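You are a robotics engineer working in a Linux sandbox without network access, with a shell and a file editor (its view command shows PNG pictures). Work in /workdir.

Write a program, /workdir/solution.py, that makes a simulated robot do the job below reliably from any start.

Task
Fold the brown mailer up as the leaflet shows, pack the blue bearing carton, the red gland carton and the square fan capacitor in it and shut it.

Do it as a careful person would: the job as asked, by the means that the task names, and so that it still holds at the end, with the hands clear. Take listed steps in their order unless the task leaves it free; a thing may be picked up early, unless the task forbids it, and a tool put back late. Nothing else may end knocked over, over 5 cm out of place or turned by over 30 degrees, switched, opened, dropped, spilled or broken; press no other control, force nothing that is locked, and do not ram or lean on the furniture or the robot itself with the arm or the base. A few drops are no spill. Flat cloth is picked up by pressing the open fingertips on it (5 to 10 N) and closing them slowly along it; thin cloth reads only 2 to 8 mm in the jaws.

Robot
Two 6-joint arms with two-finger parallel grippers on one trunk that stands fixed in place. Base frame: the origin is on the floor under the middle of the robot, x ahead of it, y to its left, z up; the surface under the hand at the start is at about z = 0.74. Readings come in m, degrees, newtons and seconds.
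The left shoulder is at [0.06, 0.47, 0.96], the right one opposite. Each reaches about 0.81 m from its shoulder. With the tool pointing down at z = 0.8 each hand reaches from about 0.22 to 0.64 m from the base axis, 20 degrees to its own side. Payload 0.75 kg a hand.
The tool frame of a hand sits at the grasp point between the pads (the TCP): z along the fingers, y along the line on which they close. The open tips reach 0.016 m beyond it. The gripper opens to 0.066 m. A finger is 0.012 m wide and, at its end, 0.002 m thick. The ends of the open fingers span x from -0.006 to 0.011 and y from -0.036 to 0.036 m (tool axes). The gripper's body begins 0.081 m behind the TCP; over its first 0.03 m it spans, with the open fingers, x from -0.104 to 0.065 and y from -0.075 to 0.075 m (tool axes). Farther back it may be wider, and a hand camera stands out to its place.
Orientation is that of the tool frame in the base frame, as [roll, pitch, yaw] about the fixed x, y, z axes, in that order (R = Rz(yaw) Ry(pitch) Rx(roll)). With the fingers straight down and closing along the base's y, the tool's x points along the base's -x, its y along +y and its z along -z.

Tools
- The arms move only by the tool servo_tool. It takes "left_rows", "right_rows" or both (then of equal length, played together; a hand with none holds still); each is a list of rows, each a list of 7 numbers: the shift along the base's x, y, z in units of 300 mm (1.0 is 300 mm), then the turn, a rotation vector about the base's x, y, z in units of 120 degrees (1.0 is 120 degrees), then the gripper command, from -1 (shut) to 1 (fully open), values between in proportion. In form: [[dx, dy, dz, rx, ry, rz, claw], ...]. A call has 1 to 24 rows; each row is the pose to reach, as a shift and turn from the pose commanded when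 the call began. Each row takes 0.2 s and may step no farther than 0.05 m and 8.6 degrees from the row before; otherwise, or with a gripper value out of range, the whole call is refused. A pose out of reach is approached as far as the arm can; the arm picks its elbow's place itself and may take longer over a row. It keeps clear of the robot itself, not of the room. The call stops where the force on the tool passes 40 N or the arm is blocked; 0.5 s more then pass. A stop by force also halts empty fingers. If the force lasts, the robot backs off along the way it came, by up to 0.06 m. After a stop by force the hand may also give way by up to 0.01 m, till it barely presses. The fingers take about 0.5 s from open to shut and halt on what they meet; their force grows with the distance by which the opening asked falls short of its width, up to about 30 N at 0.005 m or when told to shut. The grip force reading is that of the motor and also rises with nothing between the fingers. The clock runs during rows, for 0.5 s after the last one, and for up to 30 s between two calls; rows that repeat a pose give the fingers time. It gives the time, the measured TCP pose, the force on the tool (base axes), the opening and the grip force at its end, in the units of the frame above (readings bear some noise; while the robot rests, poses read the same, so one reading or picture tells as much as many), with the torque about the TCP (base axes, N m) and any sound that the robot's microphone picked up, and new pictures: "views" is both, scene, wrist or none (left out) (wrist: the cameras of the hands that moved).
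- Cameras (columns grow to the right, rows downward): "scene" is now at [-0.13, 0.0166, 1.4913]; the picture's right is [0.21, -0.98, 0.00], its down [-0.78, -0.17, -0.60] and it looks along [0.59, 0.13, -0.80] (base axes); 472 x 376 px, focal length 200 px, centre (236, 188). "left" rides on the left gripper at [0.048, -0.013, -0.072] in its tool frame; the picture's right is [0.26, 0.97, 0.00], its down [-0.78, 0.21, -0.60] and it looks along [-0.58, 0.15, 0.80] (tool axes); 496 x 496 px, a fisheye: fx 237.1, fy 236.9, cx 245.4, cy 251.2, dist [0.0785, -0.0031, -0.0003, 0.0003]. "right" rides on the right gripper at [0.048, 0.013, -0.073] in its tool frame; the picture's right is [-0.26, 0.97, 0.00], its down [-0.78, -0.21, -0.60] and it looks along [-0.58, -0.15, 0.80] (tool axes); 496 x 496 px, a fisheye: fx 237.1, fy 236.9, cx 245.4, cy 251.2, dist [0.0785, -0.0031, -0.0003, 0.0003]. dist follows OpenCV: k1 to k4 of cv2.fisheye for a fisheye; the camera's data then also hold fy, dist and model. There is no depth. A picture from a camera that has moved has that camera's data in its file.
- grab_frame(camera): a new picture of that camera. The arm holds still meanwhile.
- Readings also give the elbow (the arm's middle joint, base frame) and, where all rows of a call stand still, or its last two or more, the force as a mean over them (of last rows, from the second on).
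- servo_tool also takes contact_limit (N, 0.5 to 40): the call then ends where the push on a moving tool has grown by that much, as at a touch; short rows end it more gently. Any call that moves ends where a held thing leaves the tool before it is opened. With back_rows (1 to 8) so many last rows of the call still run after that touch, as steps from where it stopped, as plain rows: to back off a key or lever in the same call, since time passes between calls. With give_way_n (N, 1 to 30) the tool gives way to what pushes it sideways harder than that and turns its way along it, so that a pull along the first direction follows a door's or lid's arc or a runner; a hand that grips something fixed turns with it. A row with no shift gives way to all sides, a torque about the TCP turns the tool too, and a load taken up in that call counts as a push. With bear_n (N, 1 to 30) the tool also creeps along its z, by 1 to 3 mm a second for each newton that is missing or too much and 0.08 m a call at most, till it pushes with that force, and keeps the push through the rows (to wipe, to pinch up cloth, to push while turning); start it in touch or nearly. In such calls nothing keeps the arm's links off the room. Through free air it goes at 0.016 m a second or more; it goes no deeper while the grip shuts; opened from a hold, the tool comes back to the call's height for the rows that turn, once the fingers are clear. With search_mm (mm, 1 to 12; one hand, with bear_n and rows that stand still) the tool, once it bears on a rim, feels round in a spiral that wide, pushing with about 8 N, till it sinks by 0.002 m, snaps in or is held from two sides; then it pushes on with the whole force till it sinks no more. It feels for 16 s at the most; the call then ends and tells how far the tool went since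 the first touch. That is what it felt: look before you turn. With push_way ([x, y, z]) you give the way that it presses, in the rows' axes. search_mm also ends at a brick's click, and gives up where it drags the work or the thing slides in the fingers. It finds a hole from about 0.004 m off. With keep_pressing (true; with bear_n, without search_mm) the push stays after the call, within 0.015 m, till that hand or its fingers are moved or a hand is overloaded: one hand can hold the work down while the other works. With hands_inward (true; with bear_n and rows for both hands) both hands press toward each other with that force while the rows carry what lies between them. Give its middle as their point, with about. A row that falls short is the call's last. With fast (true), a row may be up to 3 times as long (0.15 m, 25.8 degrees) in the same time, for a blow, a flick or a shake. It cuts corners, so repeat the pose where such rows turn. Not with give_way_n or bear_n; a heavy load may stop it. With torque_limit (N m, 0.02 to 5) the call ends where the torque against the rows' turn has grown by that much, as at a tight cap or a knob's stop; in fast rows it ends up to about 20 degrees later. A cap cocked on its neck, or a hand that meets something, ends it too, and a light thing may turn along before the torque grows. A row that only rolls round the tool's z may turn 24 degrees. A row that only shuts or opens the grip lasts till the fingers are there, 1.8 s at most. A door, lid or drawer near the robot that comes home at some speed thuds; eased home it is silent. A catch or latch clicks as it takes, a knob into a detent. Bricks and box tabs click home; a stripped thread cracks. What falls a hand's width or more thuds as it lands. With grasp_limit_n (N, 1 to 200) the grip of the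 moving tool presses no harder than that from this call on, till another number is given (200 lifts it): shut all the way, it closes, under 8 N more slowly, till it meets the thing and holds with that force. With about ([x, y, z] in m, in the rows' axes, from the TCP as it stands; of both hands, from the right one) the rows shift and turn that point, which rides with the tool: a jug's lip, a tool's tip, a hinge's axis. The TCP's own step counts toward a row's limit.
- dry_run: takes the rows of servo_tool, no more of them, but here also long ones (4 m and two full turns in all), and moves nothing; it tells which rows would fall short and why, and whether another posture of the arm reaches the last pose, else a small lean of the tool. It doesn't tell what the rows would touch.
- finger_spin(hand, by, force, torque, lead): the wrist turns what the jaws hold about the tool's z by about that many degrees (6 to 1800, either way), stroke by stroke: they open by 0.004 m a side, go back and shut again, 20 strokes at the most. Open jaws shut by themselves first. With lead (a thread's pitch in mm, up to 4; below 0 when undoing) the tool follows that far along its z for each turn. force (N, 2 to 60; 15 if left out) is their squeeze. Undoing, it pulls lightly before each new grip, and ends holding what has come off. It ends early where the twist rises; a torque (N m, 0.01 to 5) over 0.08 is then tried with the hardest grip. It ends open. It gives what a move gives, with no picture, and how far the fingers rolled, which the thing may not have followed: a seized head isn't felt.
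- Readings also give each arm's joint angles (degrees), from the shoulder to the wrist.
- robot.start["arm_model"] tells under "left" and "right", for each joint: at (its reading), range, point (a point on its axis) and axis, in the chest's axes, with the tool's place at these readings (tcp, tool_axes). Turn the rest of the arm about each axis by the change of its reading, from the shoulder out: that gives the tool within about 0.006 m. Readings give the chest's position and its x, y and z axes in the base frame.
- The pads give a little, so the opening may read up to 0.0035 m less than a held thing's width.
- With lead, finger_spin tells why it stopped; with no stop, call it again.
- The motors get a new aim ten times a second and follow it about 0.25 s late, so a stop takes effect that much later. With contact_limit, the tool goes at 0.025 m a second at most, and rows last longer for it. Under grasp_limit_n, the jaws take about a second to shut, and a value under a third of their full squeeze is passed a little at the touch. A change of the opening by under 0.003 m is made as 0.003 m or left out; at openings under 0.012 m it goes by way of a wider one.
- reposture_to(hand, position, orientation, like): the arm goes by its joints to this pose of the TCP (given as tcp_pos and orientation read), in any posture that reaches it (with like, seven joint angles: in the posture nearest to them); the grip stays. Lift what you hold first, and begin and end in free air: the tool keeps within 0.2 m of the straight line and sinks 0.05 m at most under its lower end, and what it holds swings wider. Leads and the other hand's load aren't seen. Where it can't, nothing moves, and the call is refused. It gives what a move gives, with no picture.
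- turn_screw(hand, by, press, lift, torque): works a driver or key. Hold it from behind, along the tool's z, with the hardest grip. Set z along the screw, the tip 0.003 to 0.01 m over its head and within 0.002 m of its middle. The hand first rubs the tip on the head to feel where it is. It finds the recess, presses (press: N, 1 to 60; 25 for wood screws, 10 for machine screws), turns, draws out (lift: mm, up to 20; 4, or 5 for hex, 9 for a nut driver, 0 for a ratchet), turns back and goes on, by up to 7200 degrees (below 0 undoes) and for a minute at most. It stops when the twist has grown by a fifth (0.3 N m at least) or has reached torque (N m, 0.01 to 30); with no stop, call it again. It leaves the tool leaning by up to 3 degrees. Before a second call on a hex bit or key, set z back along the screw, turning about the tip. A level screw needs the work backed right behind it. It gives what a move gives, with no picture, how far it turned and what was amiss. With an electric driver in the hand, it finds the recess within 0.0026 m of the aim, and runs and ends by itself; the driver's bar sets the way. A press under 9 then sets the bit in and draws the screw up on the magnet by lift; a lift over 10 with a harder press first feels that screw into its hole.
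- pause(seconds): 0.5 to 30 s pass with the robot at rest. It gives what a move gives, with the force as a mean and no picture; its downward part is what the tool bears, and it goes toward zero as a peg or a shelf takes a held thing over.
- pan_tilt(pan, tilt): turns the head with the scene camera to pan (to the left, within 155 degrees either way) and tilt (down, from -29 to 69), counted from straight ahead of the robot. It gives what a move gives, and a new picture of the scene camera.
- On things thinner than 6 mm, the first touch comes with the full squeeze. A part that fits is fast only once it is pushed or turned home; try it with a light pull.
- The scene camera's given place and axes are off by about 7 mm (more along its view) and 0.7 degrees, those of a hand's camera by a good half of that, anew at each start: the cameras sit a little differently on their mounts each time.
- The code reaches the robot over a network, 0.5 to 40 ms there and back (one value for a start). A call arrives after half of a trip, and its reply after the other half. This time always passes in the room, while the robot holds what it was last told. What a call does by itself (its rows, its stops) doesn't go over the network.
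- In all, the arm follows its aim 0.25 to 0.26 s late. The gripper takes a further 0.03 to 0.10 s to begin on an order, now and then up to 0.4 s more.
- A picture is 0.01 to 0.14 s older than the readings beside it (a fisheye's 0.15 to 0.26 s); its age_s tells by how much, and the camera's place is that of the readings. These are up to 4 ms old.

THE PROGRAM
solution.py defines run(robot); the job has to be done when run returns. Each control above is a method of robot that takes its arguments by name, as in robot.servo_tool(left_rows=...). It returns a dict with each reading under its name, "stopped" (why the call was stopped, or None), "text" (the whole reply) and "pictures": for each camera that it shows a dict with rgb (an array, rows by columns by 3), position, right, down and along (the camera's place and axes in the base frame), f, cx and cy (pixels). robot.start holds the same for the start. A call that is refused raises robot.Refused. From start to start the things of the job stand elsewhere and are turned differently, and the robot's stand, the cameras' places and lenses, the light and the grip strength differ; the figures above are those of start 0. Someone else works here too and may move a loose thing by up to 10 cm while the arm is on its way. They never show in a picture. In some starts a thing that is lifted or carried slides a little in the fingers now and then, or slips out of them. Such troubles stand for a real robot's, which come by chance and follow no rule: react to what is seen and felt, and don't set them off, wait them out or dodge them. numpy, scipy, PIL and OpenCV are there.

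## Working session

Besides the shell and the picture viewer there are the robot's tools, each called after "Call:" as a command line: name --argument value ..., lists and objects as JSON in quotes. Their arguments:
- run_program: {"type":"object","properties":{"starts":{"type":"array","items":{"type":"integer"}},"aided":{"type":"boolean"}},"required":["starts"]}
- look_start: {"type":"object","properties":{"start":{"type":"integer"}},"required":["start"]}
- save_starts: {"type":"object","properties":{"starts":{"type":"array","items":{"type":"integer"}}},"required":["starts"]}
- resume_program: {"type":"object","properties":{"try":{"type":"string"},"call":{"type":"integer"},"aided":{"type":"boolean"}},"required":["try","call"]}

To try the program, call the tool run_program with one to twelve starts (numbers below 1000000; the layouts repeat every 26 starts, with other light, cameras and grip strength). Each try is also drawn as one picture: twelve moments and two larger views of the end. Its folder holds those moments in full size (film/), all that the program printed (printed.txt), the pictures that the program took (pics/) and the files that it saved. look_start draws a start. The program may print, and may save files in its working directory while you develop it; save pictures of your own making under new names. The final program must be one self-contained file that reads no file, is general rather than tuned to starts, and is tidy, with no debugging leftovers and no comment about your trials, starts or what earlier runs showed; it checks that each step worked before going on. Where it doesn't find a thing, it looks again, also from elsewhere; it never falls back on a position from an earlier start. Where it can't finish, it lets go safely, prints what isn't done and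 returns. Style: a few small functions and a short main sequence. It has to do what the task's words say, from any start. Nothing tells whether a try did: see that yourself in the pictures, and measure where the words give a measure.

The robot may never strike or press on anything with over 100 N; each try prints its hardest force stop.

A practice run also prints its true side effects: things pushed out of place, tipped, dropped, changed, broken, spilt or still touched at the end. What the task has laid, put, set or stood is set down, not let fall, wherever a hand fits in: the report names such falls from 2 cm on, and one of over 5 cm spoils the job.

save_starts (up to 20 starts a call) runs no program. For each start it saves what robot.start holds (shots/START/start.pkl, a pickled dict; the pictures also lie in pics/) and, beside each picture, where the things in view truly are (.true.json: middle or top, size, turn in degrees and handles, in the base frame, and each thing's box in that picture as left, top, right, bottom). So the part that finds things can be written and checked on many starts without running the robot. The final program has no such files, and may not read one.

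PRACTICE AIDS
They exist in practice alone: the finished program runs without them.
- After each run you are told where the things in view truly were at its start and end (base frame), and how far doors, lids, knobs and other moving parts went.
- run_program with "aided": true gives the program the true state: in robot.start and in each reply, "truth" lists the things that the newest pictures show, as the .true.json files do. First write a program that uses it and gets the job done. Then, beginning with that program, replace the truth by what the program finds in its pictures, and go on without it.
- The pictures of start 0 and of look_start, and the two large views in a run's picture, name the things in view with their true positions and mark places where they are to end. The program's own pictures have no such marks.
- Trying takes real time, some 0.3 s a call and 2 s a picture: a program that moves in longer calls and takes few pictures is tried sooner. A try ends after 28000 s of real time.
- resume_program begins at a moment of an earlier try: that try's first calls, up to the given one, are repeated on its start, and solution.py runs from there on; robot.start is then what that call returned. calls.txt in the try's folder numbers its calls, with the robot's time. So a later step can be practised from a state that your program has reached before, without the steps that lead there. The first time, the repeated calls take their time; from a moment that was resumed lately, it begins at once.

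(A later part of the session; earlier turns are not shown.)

View /workdir/v/a.png

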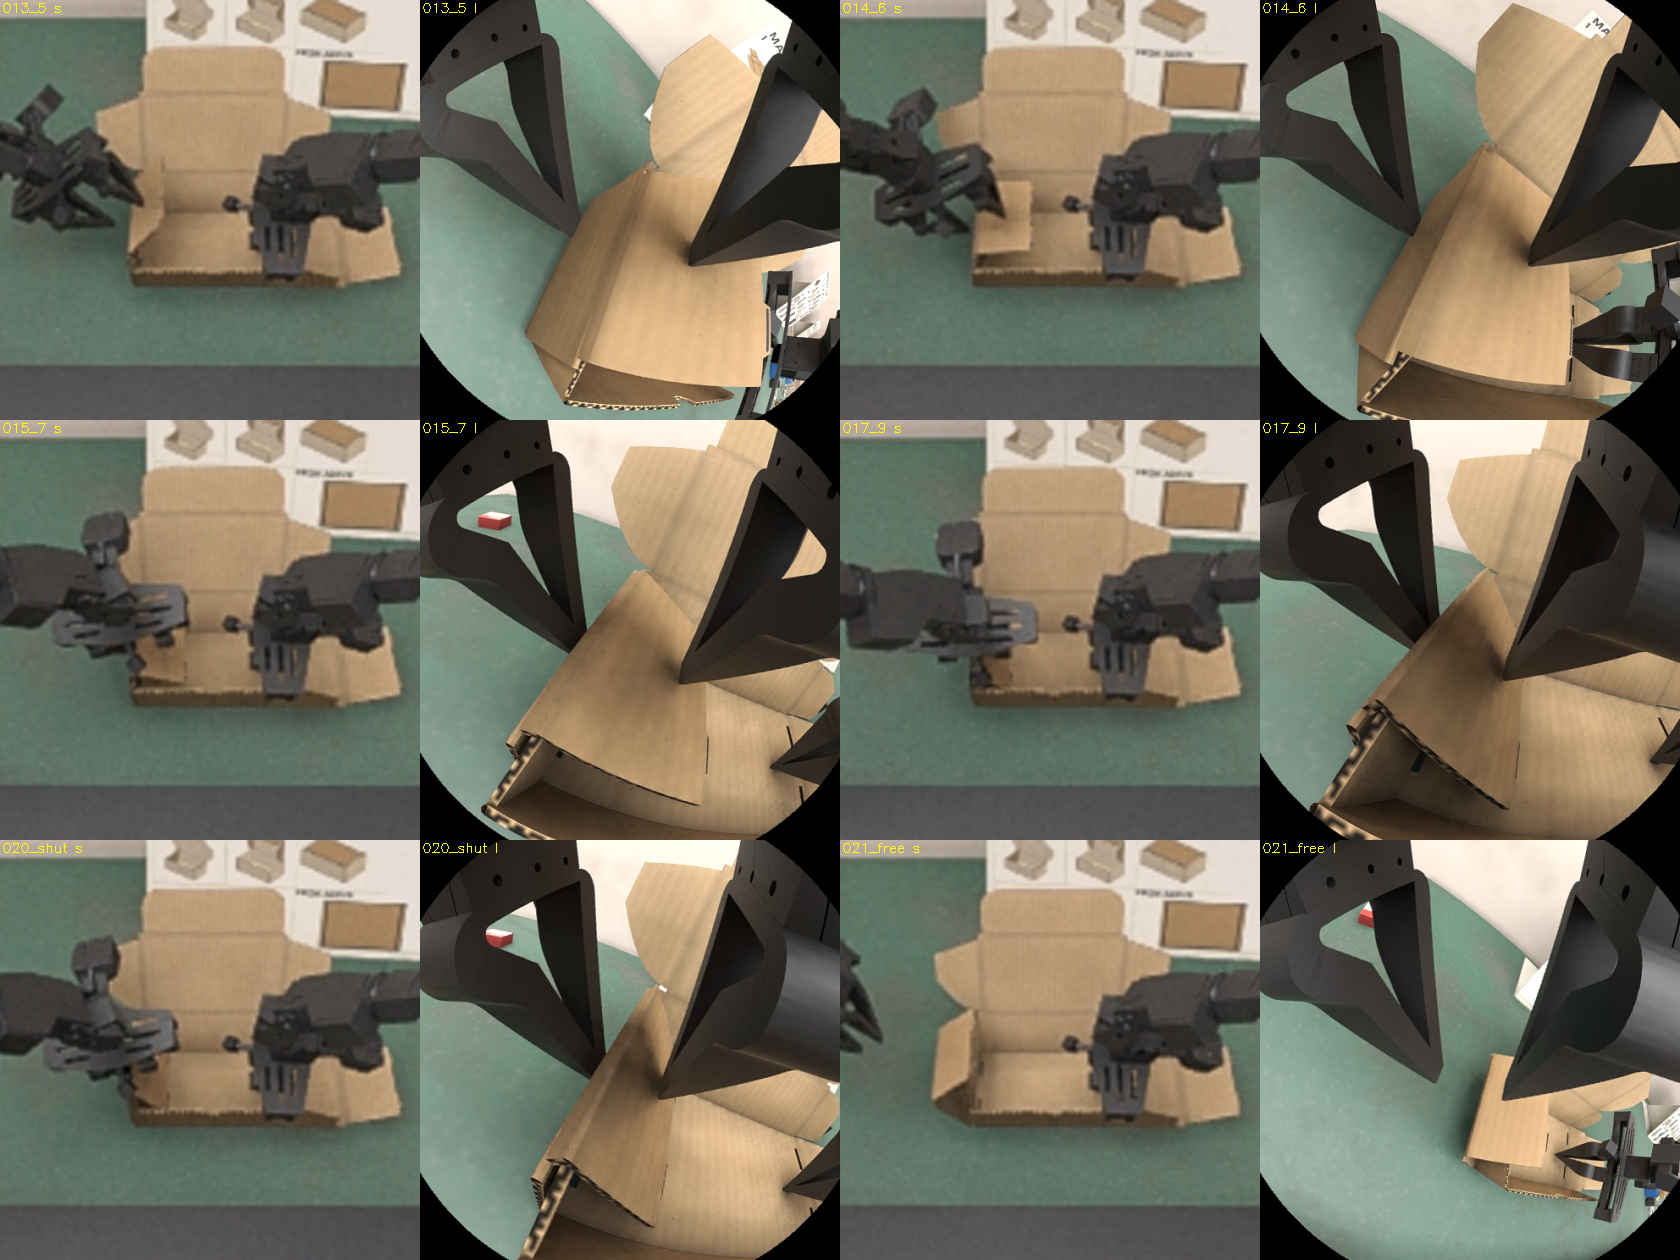

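```bash
cd /workdir && wc -l *.py && cat solution.py
```

```text
    50 cal1.py
    18 carve.py
    63 dev.py
    20 err1.py
    28 err2.py
    10 err3.py
    23 err4.py
    23 err5.py
    44 explore.py
    88 fake.py
    57 fing.py
   345 job.py
    89 job_old.py
   180 job_old2.py
    56 kin.py
    14 lay.py
   601 lib.py
    70 model.py
    15 mont.py
    16 rect.py
    29 show.py
    26 solution.py
    11 t1.py
    19 t2.py
     6 t3.py
     9 t4.py
    25 t5.py
    24 t6.py
    15 t7.py
    19 t8.py
    51 tmpl.py
  2044 total
import sys; sys.path.insert(0,'/workdir')
from job import *
def run(robot):
    c,at=begin(robot)
    if at is None:
        find_blank(c)
        make_room(c)
        mark(c,'slid')
    for hand in HANDS: stand_by(c,hand)
    for hand in HANDS: pry_up(c,hand,hand+' inner',0,229.7,45)
    mark(c,'inner')
    fold_wall(c,'back')
    slide(c,BENCH)
    mark(c,'back')
    for hand in HANDS: stand_by(c,hand)
    fold_wall(c,'front')
    mark(c,'walls')
    h,o='left','right'
    for hand in HANDS: stand_by(c,hand)
    hold_down(c,o,-8,60,12,14,heading=30,roll=-120)
    for wall in ('back','front'): sweep_ear(c,h,wall)
    mark(c,'ears')
    roll_side(c,h)
    c.move(hold=2,**{h:(None,30)})
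    c.move(**{h:[backed(c.arms[h].target,60),place(c,h,[-30,200,130],35)]})
    snap(c,'free',('scene',h))
```

```bash
cd /workdir && cat job.py
```

```text
from dev import *
OTHER = {'left': 'right', 'right': 'left'}
UP = np.array([0, 0, 1.])
WALLS = {'front': -1, 'back': 1}
BENCH = 390.0

class Stuck(Exception):
    pass

# ---------------------------------------------------------------- poses by the mailer

def each(path):
    return {hand: path(hand) for hand in HANDS}

def raised(X, height):
    return pose(p=height * UP) @ X

def backed(X, length):
    return X @ pose(p=[0, 0, -length])

def finger(width=OPEN):
    """The tip of the finger that lies lowest when a hand leans in from its side; with a negative width, the other one."""
    return TIP + [0, width / 2, 0]

def place(c, hand, at, lean=0, heading=90, roll=-90, point=TIP, tilt=0):
    """A hand's pose by the mailer's axes, mirrored for the right hand; at heading 90 it leans in from its own side, at 0 from the front."""
    s = SIDE[hand]
    R = hand_at(np.zeros(3), -heading * s, lean, roll * s)[:3, :3] @ turn([0, -tilt, 0])
    return c.box @ pose(R, np.multiply(at, [1, s, 1]) - R @ (point * [1, s, 1]))

def where(c, hand, point=TIP):
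    s = SIDE[hand]
    return apply(inv(c.box) @ c.arms[hand].pose, point * [1, s, 1]) * [1, s, 1]

def on_panel(c, hand, name, u, w, off=0, **angles):
    """Where a point of the blank's underside gets to, by the hand's mirrored axes, with the creases at these angles."""
    s, full = SIDE[hand], lambda key: key if key in PANELS else f'{hand} {key}'.replace('_', ' ')
    frames = panel_frames({**c.angles, **{full(key): angle for key, angle in angles.items()}})
    return apply(frames[full(name)], [u, s * w, -off]) * [1, s, 1]

def side_arc(u, hinge, radius, angle):
    a = np.radians(angle)
    return np.array([u, hinge + radius * np.cos(a), CARD / 2 + radius * np.sin(a)])

def stand_by(c, hand):
    c.move(**{hand: place(c, hand, [-60, 200, 130], 35)})

def lookout(hand):
    return hand_at([330, 460 * SIDE[hand], TABLE + 220], -20 * SIDE[hand])

def withdraw(c):
    c.move(250, **each(lambda hand: (lookout(hand), OPEN)))

def press(c, hand, force):
    c.arms[hand].load = -force * UP
    c.move(hold=4, **{hand: (None, None)})

# ---------------------------------------------------------------- finding the blank and making room

def find_blank(c):
    """Find the flat blank and calibrate both arms and the scene camera on it."""
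    for hand in HANDS:
        c.jump(hand, lookout(hand))
    for pan in (0, 0, 20, -20):
        c.take(c.robot.pan_tilt(pan=pan, tilt=54))
        scene = c.view('scene')
        c.box, score = search_mailer(scene, {}, np.array([380, 0]), 280, np.arange(-60, 61, 3))
        say('blank', score, c.box[:2, 3], yaw_of(c.box))
        if score > .25:
            c.rebalance('scene', scene[0], inv(scene[1]) @ c.box)
            surveyed = c.survey()
            withdraw(c)
            if surveyed:
                return c.align_scene()
    raise Stuck('the flat mailer was not found')

def slide(c, x):
    """Drag the mailer with two fingertips to the middle of the table, square to the robot."""
    goal = planar(x, 0, 0)
    for _ in range(4):
        if apart(c.box, goal) < 14:
            return
        u, shift = np.interp(c.box[0, 3], [260, 380], [40, -10]), np.clip(c.box[1, 3] / 2, -90, 90)
        both = lambda box, z: each(lambda hand: box @ inv(c.box) @ place(c, hand, [u, 130 - shift * SIDE[hand], z], 25))
        c.move(**{hand: (X, 0) for hand, X in both(c.box, 70).items()})
        c.go(**both(c.box, 10))
        if c.look(HANDS) < 12:
            c.move(30, 0, **both(c.box, 2))
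            for arm in c.arms.values():
                arm.load = -5 * UP
            c.move(**both(c.box, 2))
            c.move(60, **each(lambda hand: [both(blend(c.box, goal, s), 2)[hand] for s in (.25, .5, .75, 1)]))
            for arm in c.arms.values():
                arm.load = np.zeros(3)
            c.box = goal
        c.move(**each(lambda hand: [raised(c.arms[hand].target, z) for z in (0, 10, 80)]))
        c.look(HANDS)
    if apart(c.box, goal) > 40:
        raise Stuck('the mailer would not slide into place')

# ---------------------------------------------------------------- handling the items

def spot_item(c, name):
    """Find an item roughly: from the scene camera, else from the hands' cameras."""
    sightings = []
    for camera in ('scene', *HANDS):
        size, y = (640, 0) if camera == 'scene' else (300, 400 * SIDE[camera])
        sightings.append(search_item(c.bare_view(camera), name, np.array([460, y]), (280, size), 4))
        say('spot', name, camera, sightings[-1][1] * 100, sightings[-1][0][:2, 3], item_truth(c, name))
        if sightings[-1][1] > .38:
            break
    return max(sightings, key=lambda sighting: sighting[1])[0]

def grasps(c, hand, name, leans):
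    """Ways to hold an item by two of its sides, each as the hand's pose in the item's frame; the best first."""
    arm, item, found = c.arms[hand], c.items[name], []
    others = [other[:3, 3] for key, other in c.items.items() if key != name]
    for yaw in range(90, 450, 90 if ITEMS[name][1] == ITEMS[name][2] else 180):
        for lean in leans:
            hold = hand_at([0, 0, 4.5], yaw, lean)
            (q, easy), (_, easy_above) = arm.solve(item @ hold), arm.solve(item @ backed(hold, 60))
            body = apply(item @ hold, BODY)
            crowded = sum(norm(apply(item @ hold, finger(w)) - other) < 48 for other in others for w in (OPEN, -OPEN))
            crowded += ((body[:, 0] > c.depth - 15) & (abs(body[:, 1]) < 330)).any()
            if easy and easy_above and not ((body[:, 0] < 185) & (body[:, 2] < TABLE + 105)).any():
                found.append((abs(lean) + abs(q[5]) / 10 + 50 * crowded, hold))
    return [hold for _, hold in sorted(found, key=lambda pair: pair[0])]

def close_in(c, name):
    """Bring the nearer hand over an item and measure its place from there; tells which hand."""
    for attempt in range(6):
        hand = HANDS[int(c.items[name][1, 3] < 0)]
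        holds = grasps(c, hand, name, LEANS)
        if holds:
            c.swing(hand, c.items[name] @ backed(holds[0], 70), OPEN)
            seen, score = search_item(c.bare_view(hand), name, c.items[name][:2, 3], 50, 1)
            say('close', name, score * 100, seen[:2, 3], yaw_of(seen), item_truth(c, name))
            snap(c, 'item', [hand])
            if score > .5:
                shift, c.items[name] = norm((seen - c.items[name])[:3, 3]), seen
                if shift < 25:
                    return hand
                continue
        c.swing(hand, lookout(hand))
        c.items[name] = spot_item(c, name)
    raise Stuck(f'the {name} was not found within reach')

def pick(c, hand, name, hold):
    """Take an item up a little; tells the hand's pose in the item's frame, or None if it isn't held."""
    arm, width = c.arms[hand], ITEMS[name][1]
    c.swing(hand, c.items[name] @ backed(hold, 50), OPEN)
    seen, score = search_item(c.bare_view(hand), name, c.items[name][:2, 3], 16, 1)
    say('pick', name, score * 100, seen[:2, 3], yaw_of(seen), item_truth(c, name))
    if score < .5:
        return None
    period = 90 if width == ITEMS[name][2] else 180
    item = c.items[name] = planar(*seen[:2, 3], yaw_of(c.items[name]) + (yaw_of(seen @ inv(c.items[name])) + period / 2) % period - period / 2)
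    c.go(80, **{hand: item @ backed(hold, 24)})
    c.move(50, **{hand: item @ hold})
    say('down', apply(inv(item) @ arm.pose, TIP))
    if arm.pose[2, 3] < arm.target[2, 3] + 5:
        c.squeeze = 18
        c.move(hold=5, **{hand: (None, 0)})
        say('grip', arm.width)
        if abs(arm.width - width + 1) < 4:
            c.carrying = True
            held = inv(item) @ arm.pose
            c.move(80, **{hand: raised(item @ hold, 26)})
            if abs(arm.width - width + 1) < 4:
                return held
    release(c, hand, OPEN)

def release(c, hand, width):
    c.squeeze, c.carrying = 200, False
    c.move(hold=3, **{hand: (None, width)})
    c.move(**{hand: backed(c.arms[hand].target, 70)})

def in_the_way(c, p, x):
    """Whether a point of the table lies where the hands will work, or where the blank will pass on its way there."""
    swept = np.vstack([apply(blend(c.box, planar(x, 0, 0), s), FLAT_RIM[::3, :3]) for s in np.linspace(.15, 1, 7)])
    return abs(p[1]) < (415 if abs(p[0] - BENCH) < 105 else 335) or norm(swept[:, :2] - p[:2], axis=1).min() < 48

def parking(c, hand, name, hold, scene, x):
    """The free spot nearest to the hand's side of the work, where it can set the item down."""
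    rgb, P = top_view(*scene, (430, 450 * SIDE[hand]), (220, 200), 5, TABLE)
    bare = (colours(rgb)['green'] > .1) | (norm(P - c.items[name][:3, 3], axis=2) < 50)
    room = cv2.distanceTransform(bare.astype(np.uint8), cv2.DIST_L2, 5)[8:-8:2, 8:-8:2] * 5
    spots = P[8:-8:2, 8:-8:2].reshape(-1, 3)
    for k in np.argsort(norm(spots[:, :2] - [400, 440 * SIDE[hand]], axis=1) + 20 * np.maximum(65 - room.ravel(), 0)):
        spot = planar(*spots[k, :2], yaw_of(c.items[name]))
        if not in_the_way(c, spots[k], x) and c.arms[hand].solve(spot @ hold)[1]:
            return spot

def park(c, name, x):
    """Carry an item, low over the table, to a free spot beside the work."""
    for _ in range(6):
        scene = c.view('scene')
        hand = close_in(c, name)
        for hold in grasps(c, hand, name, LEANS):
            spot = parking(c, hand, name, hold, scene, x)
            if spot is not None:
                break
        else:
            break
        held = pick(c, hand, name, hold)
        if held is not None:
            c.move(120, **{hand: raised(spot @ held, 26)})
            if abs(c.arms[hand].width - ITEMS[name][1] + 1) < 4:
                c.move(50, **{hand: raised(spot @ held, .5)})
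            c.items[name] = c.arms[hand].pose @ inv(held)
            c.items[name] = planar(*c.items[name][:2, 3], yaw_of(c.items[name]))
            release(c, hand, OPEN)
            close_in(c, name)
        c.swing(hand, lookout(hand))
        if held is not None and not in_the_way(c, c.items[name][:3, 3] + [0, 12 * SIDE[hand], 0], x):
            return
    raise Stuck(f'the {name} could not be moved out of the way')

def make_room(c):
    """Clear the items from the work and lay the blank there, short of the leaflet."""
    c.depth = free_depth(c.view('scene'))
    x = np.clip(c.depth - 305, 290, BENCH)
    c.items = {name: spot_item(c, name) for name in ITEMS}
    for name in sorted(ITEMS, key=lambda name: -abs(c.items[name][1, 3])):
        if in_the_way(c, c.items[name][:3, 3] - [0, 10 * np.sign(c.items[name][1, 3]), 0], x):
            park(c, name, x)
    mark(c, 'parked')
    c.look()
    slide(c, x)
    c.survey()

# ---------------------------------------------------------------- folding

def pry_up(c, hand, name, u, edge, angle, tilt=0):
    """Press one finger on the card, shut the other on a flap's edge, and tip the hand over."""
    arm, gap = c.arms[hand], 3
    corner = np.array([5. * (tilt > 0), 0, 0])
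    at = lambda z, a=0, width=OPEN: place(c, hand, [u, edge + gap - OPEN, z], 1.8 - a, point=finger(-width) + corner, tilt=tilt)
    c.move(**{hand: (at(70), OPEN)})
    for force in (14, 16, 18, 18):
        c.go(**{hand: (at(12), OPEN)})
        c.look([hand])
        c.go(40, .7, **{hand: at(6)})
        c.move(20, 0, **{hand: at(2.5)})
        arm.contact = finger(-OPEN * arm.side) + corner
        press(c, hand, force)
        c.squeeze, arm.grip = 4, 0
        c.move(hold=6, **{hand: at(2.5, 0, OPEN - gap)})
        say('shut', arm.width, where(c, hand, finger(-arm.width) + corner), where(c, hand, finger(arm.width) + corner))
        for a in (3, 12, angle):
            if arm.width > 55:
                c.move(**{hand: at(2.5, a, arm.width)})
        say('tipped', arm.width, where(c, hand, finger(-arm.width) + corner), where(c, hand, finger(arm.width) + corner), c.reply[hand + '_contact_force'])
        lifted = arm.width > 50
        c.squeeze, arm.grip, arm.load = 200, OPEN if lifted else arm.width, np.zeros(3)
        c.move(hold=5, **{hand: (None, None)})
        c.move(**{hand: [raised(arm.target, 20), (at(70), OPEN)]})
        arm.contact = TIP
        if lifted:
            c.angles[name] = .55 * angle - 5
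            return stand_by(c, hand)
    raise Stuck(f'the {name} would not lift')

def ear_grip(c, hand, wall, angle, depth=10, radius=42):
    """The pose that holds an ear near its crease, from the side, when its wall stands at `angle`."""
    s, ear = SIDE[hand], f'{hand} {wall} ear'
    along = hand_at(np.zeros(3), -90 * s, 45 + angle / 45 + 12 * (wall == 'back') * np.sin(np.radians(angle)))[:3, 2]
    bend = np.degrees(np.arctan(panel_frames({wall: angle})[wall][:3, 2] @ along / (s * along[1])))
    c.angles.update({wall: angle, ear: bend})
    E = panel_frames(c.angles)[ear]
    return c.box @ tool(apply(E, [WALLS[wall] * (56.5 + radius), s * (95 + depth), CARD / 2]), along, -s * E[:3, 2])

def pinch_ears(c, wall):
    at = lambda hand, r, a, width, z=0: (place(c, hand, side_arc((98.5 - 6 * (r > 30)) * WALLS[wall], 95, r, a) + z * UP, 45 + 10 * (a < 20), point=finger(width)), width)
    c.move(**each(lambda hand: at(hand, 75, 0, OPEN, 60)))
    c.go(**each(lambda hand: at(hand, 66, 0, OPEN, 8)))
    c.look(HANDS, [f'{hand} {wall} ear' for hand in HANDS])
    c.go(40, **each(lambda hand: at(hand, 58, 0, OPEN, 3)))
    c.move(60, **each(lambda hand: [at(hand, 41, 6, OPEN), at(hand, 41, 35, 40), at(hand, 24, 33, 16)]))
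    snap(c, 'fork', HANDS)
    c.move(40, **each(lambda hand: (ear_grip(c, hand, wall, 0), 12)))
    c.move(hold=4, **each(lambda hand: (None, 0)))
    snap(c, 'pinch', HANDS)

def roll_wall(c, wall, most=158):
    flip = lambda: [c.jump(hand, place(c, hand, [60, 220, 130], 50), True) for hand in HANDS if wall == 'back']
    flip()
    pinch_ears(c, wall)
    arc = lambda a, b: each(lambda hand: [ear_grip(c, hand, wall, t) for t in np.linspace(a, b, int(abs(b - a) / 9) + 2)[1:]])
    c.move(**arc(0, 150))
    say(c.push(most=6, **each(lambda hand: ear_grip(c, hand, wall, most))))
    snap(c, 'press', ('scene', 'left'))
    c.move(**arc(most, 84))
    c.move(hold=3, **each(lambda hand: (None, 24)))
    c.move(**each(lambda hand: backed(c.arms[hand].target, 70)))
    c.look(HANDS, [wall, *(f'{hand} {wall} ear' for hand in HANDS)])
    snap(c, 'free', ('scene', 'left'))
    c.move(**each(lambda hand: place(c, hand, [60 * WALLS[wall], 240, 130], 50)))
    flip()

def fold_wall(c, wall):
    for hand in HANDS:
        pry_up(c, hand, f'{hand} {wall} ear', 80 * WALLS[wall], 147.3, 33, tilt=30 * (wall == 'back'))
    mark(c, wall + 'pried')
    roll_wall(c, wall)

def hold_down(c, hand, u, w, lean=20, force=12, **how):
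    c.move(**{hand: (place(c, hand, [u, w, 90], lean, **how), 0)})
    c.go(**{hand: place(c, hand, [u, w, 8], lean, **how)})
    c.move(30, 0, **{hand: place(c, hand, [u, w, 2.5], lean, **how)})
    press(c, hand, force)

def ear_poke(c, hand, wall, bend, out=38, up=0):
    at = on_panel(c, hand, wall + ' ear', WALLS[wall] * 84, 95 + out, 2, **{wall + '_ear': bend})
    return place(c, hand, at + up * UP, np.interp(bend, [0, 90], [55, 49]), tilt=np.interp(bend, [0, 110], [4, 13]))

def sweep_ear(c, hand, wall, most=138):
    c.move(**{hand: (ear_poke(c, hand, wall, -25, 75, 15), 0)})
    c.go(**{hand: ear_poke(c, hand, wall, -28, 42)})
    c.move(100, **{hand: [ear_poke(c, hand, wall, b) for b in np.linspace(-10, most, 11)]})
    c.move(**{hand: [ear_poke(c, hand, wall, b) for b in (110, 80, 50, 35)] + [ear_poke(c, hand, wall, 20, 75, 15)]})
    c.angles[f'{hand} {wall} ear'] = .555 * most - 5

def side_grip(c, hand, outer, fold, reach, lean=None, width=None, low=42):
    """The upper fingertip on the inner wall and the lower one on the outer wall, or as near to it as `lean` and `width` allow."""
    angles = dict(outer=outer, top=fold / 2, inner=fold / 2)
    upper = on_panel(c, hand, 'inner', 0, 168.2 + reach, **angles)
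    lower = on_panel(c, hand, 'outer', 0, 98.2 + min(low, upper[2] - 4), **angles)
    if lean is None:
        lean, width = np.degrees(np.arctan2(upper[2] - lower[2], lower[1] - upper[1])), norm(upper - lower)
    return place(c, hand, upper, lean, point=finger(-width), tilt=np.interp(lean, [5, 45], [24, 4])), width

def side_path(c, hand):
    return [side_grip(c, hand, *a) for a in (
        (0, 4, 50, 45, 0), (8, 20, 44, 45, 0), (30, 30, 42, 47, 0), (45, 36, 40, 49, 20), (60, 50, 38, 50, 50), (75, 68, 38, 46, 52),
        (89, 90, 38), (91, 112, 38), (91, 135, 38), (91, 155, 38), (90, 170, 38), (90, 180, 38))]

def roll_side(c, hand):
    c.move(**{hand: (place(c, hand, [0, 245, 60], 45), 0)})
    c.go(**{hand: place(c, hand, [0, 240, 7], 45)})
    for k, p in enumerate(side_path(c, hand)):
        c.move(60, **{hand: p})
        if k not in (0, 1, 3): snap(c, str(k), ('scene', hand))
    c.move(hold=4, **{hand: (None, 0)})
    snap(c, 'shut', ('scene', hand))
```

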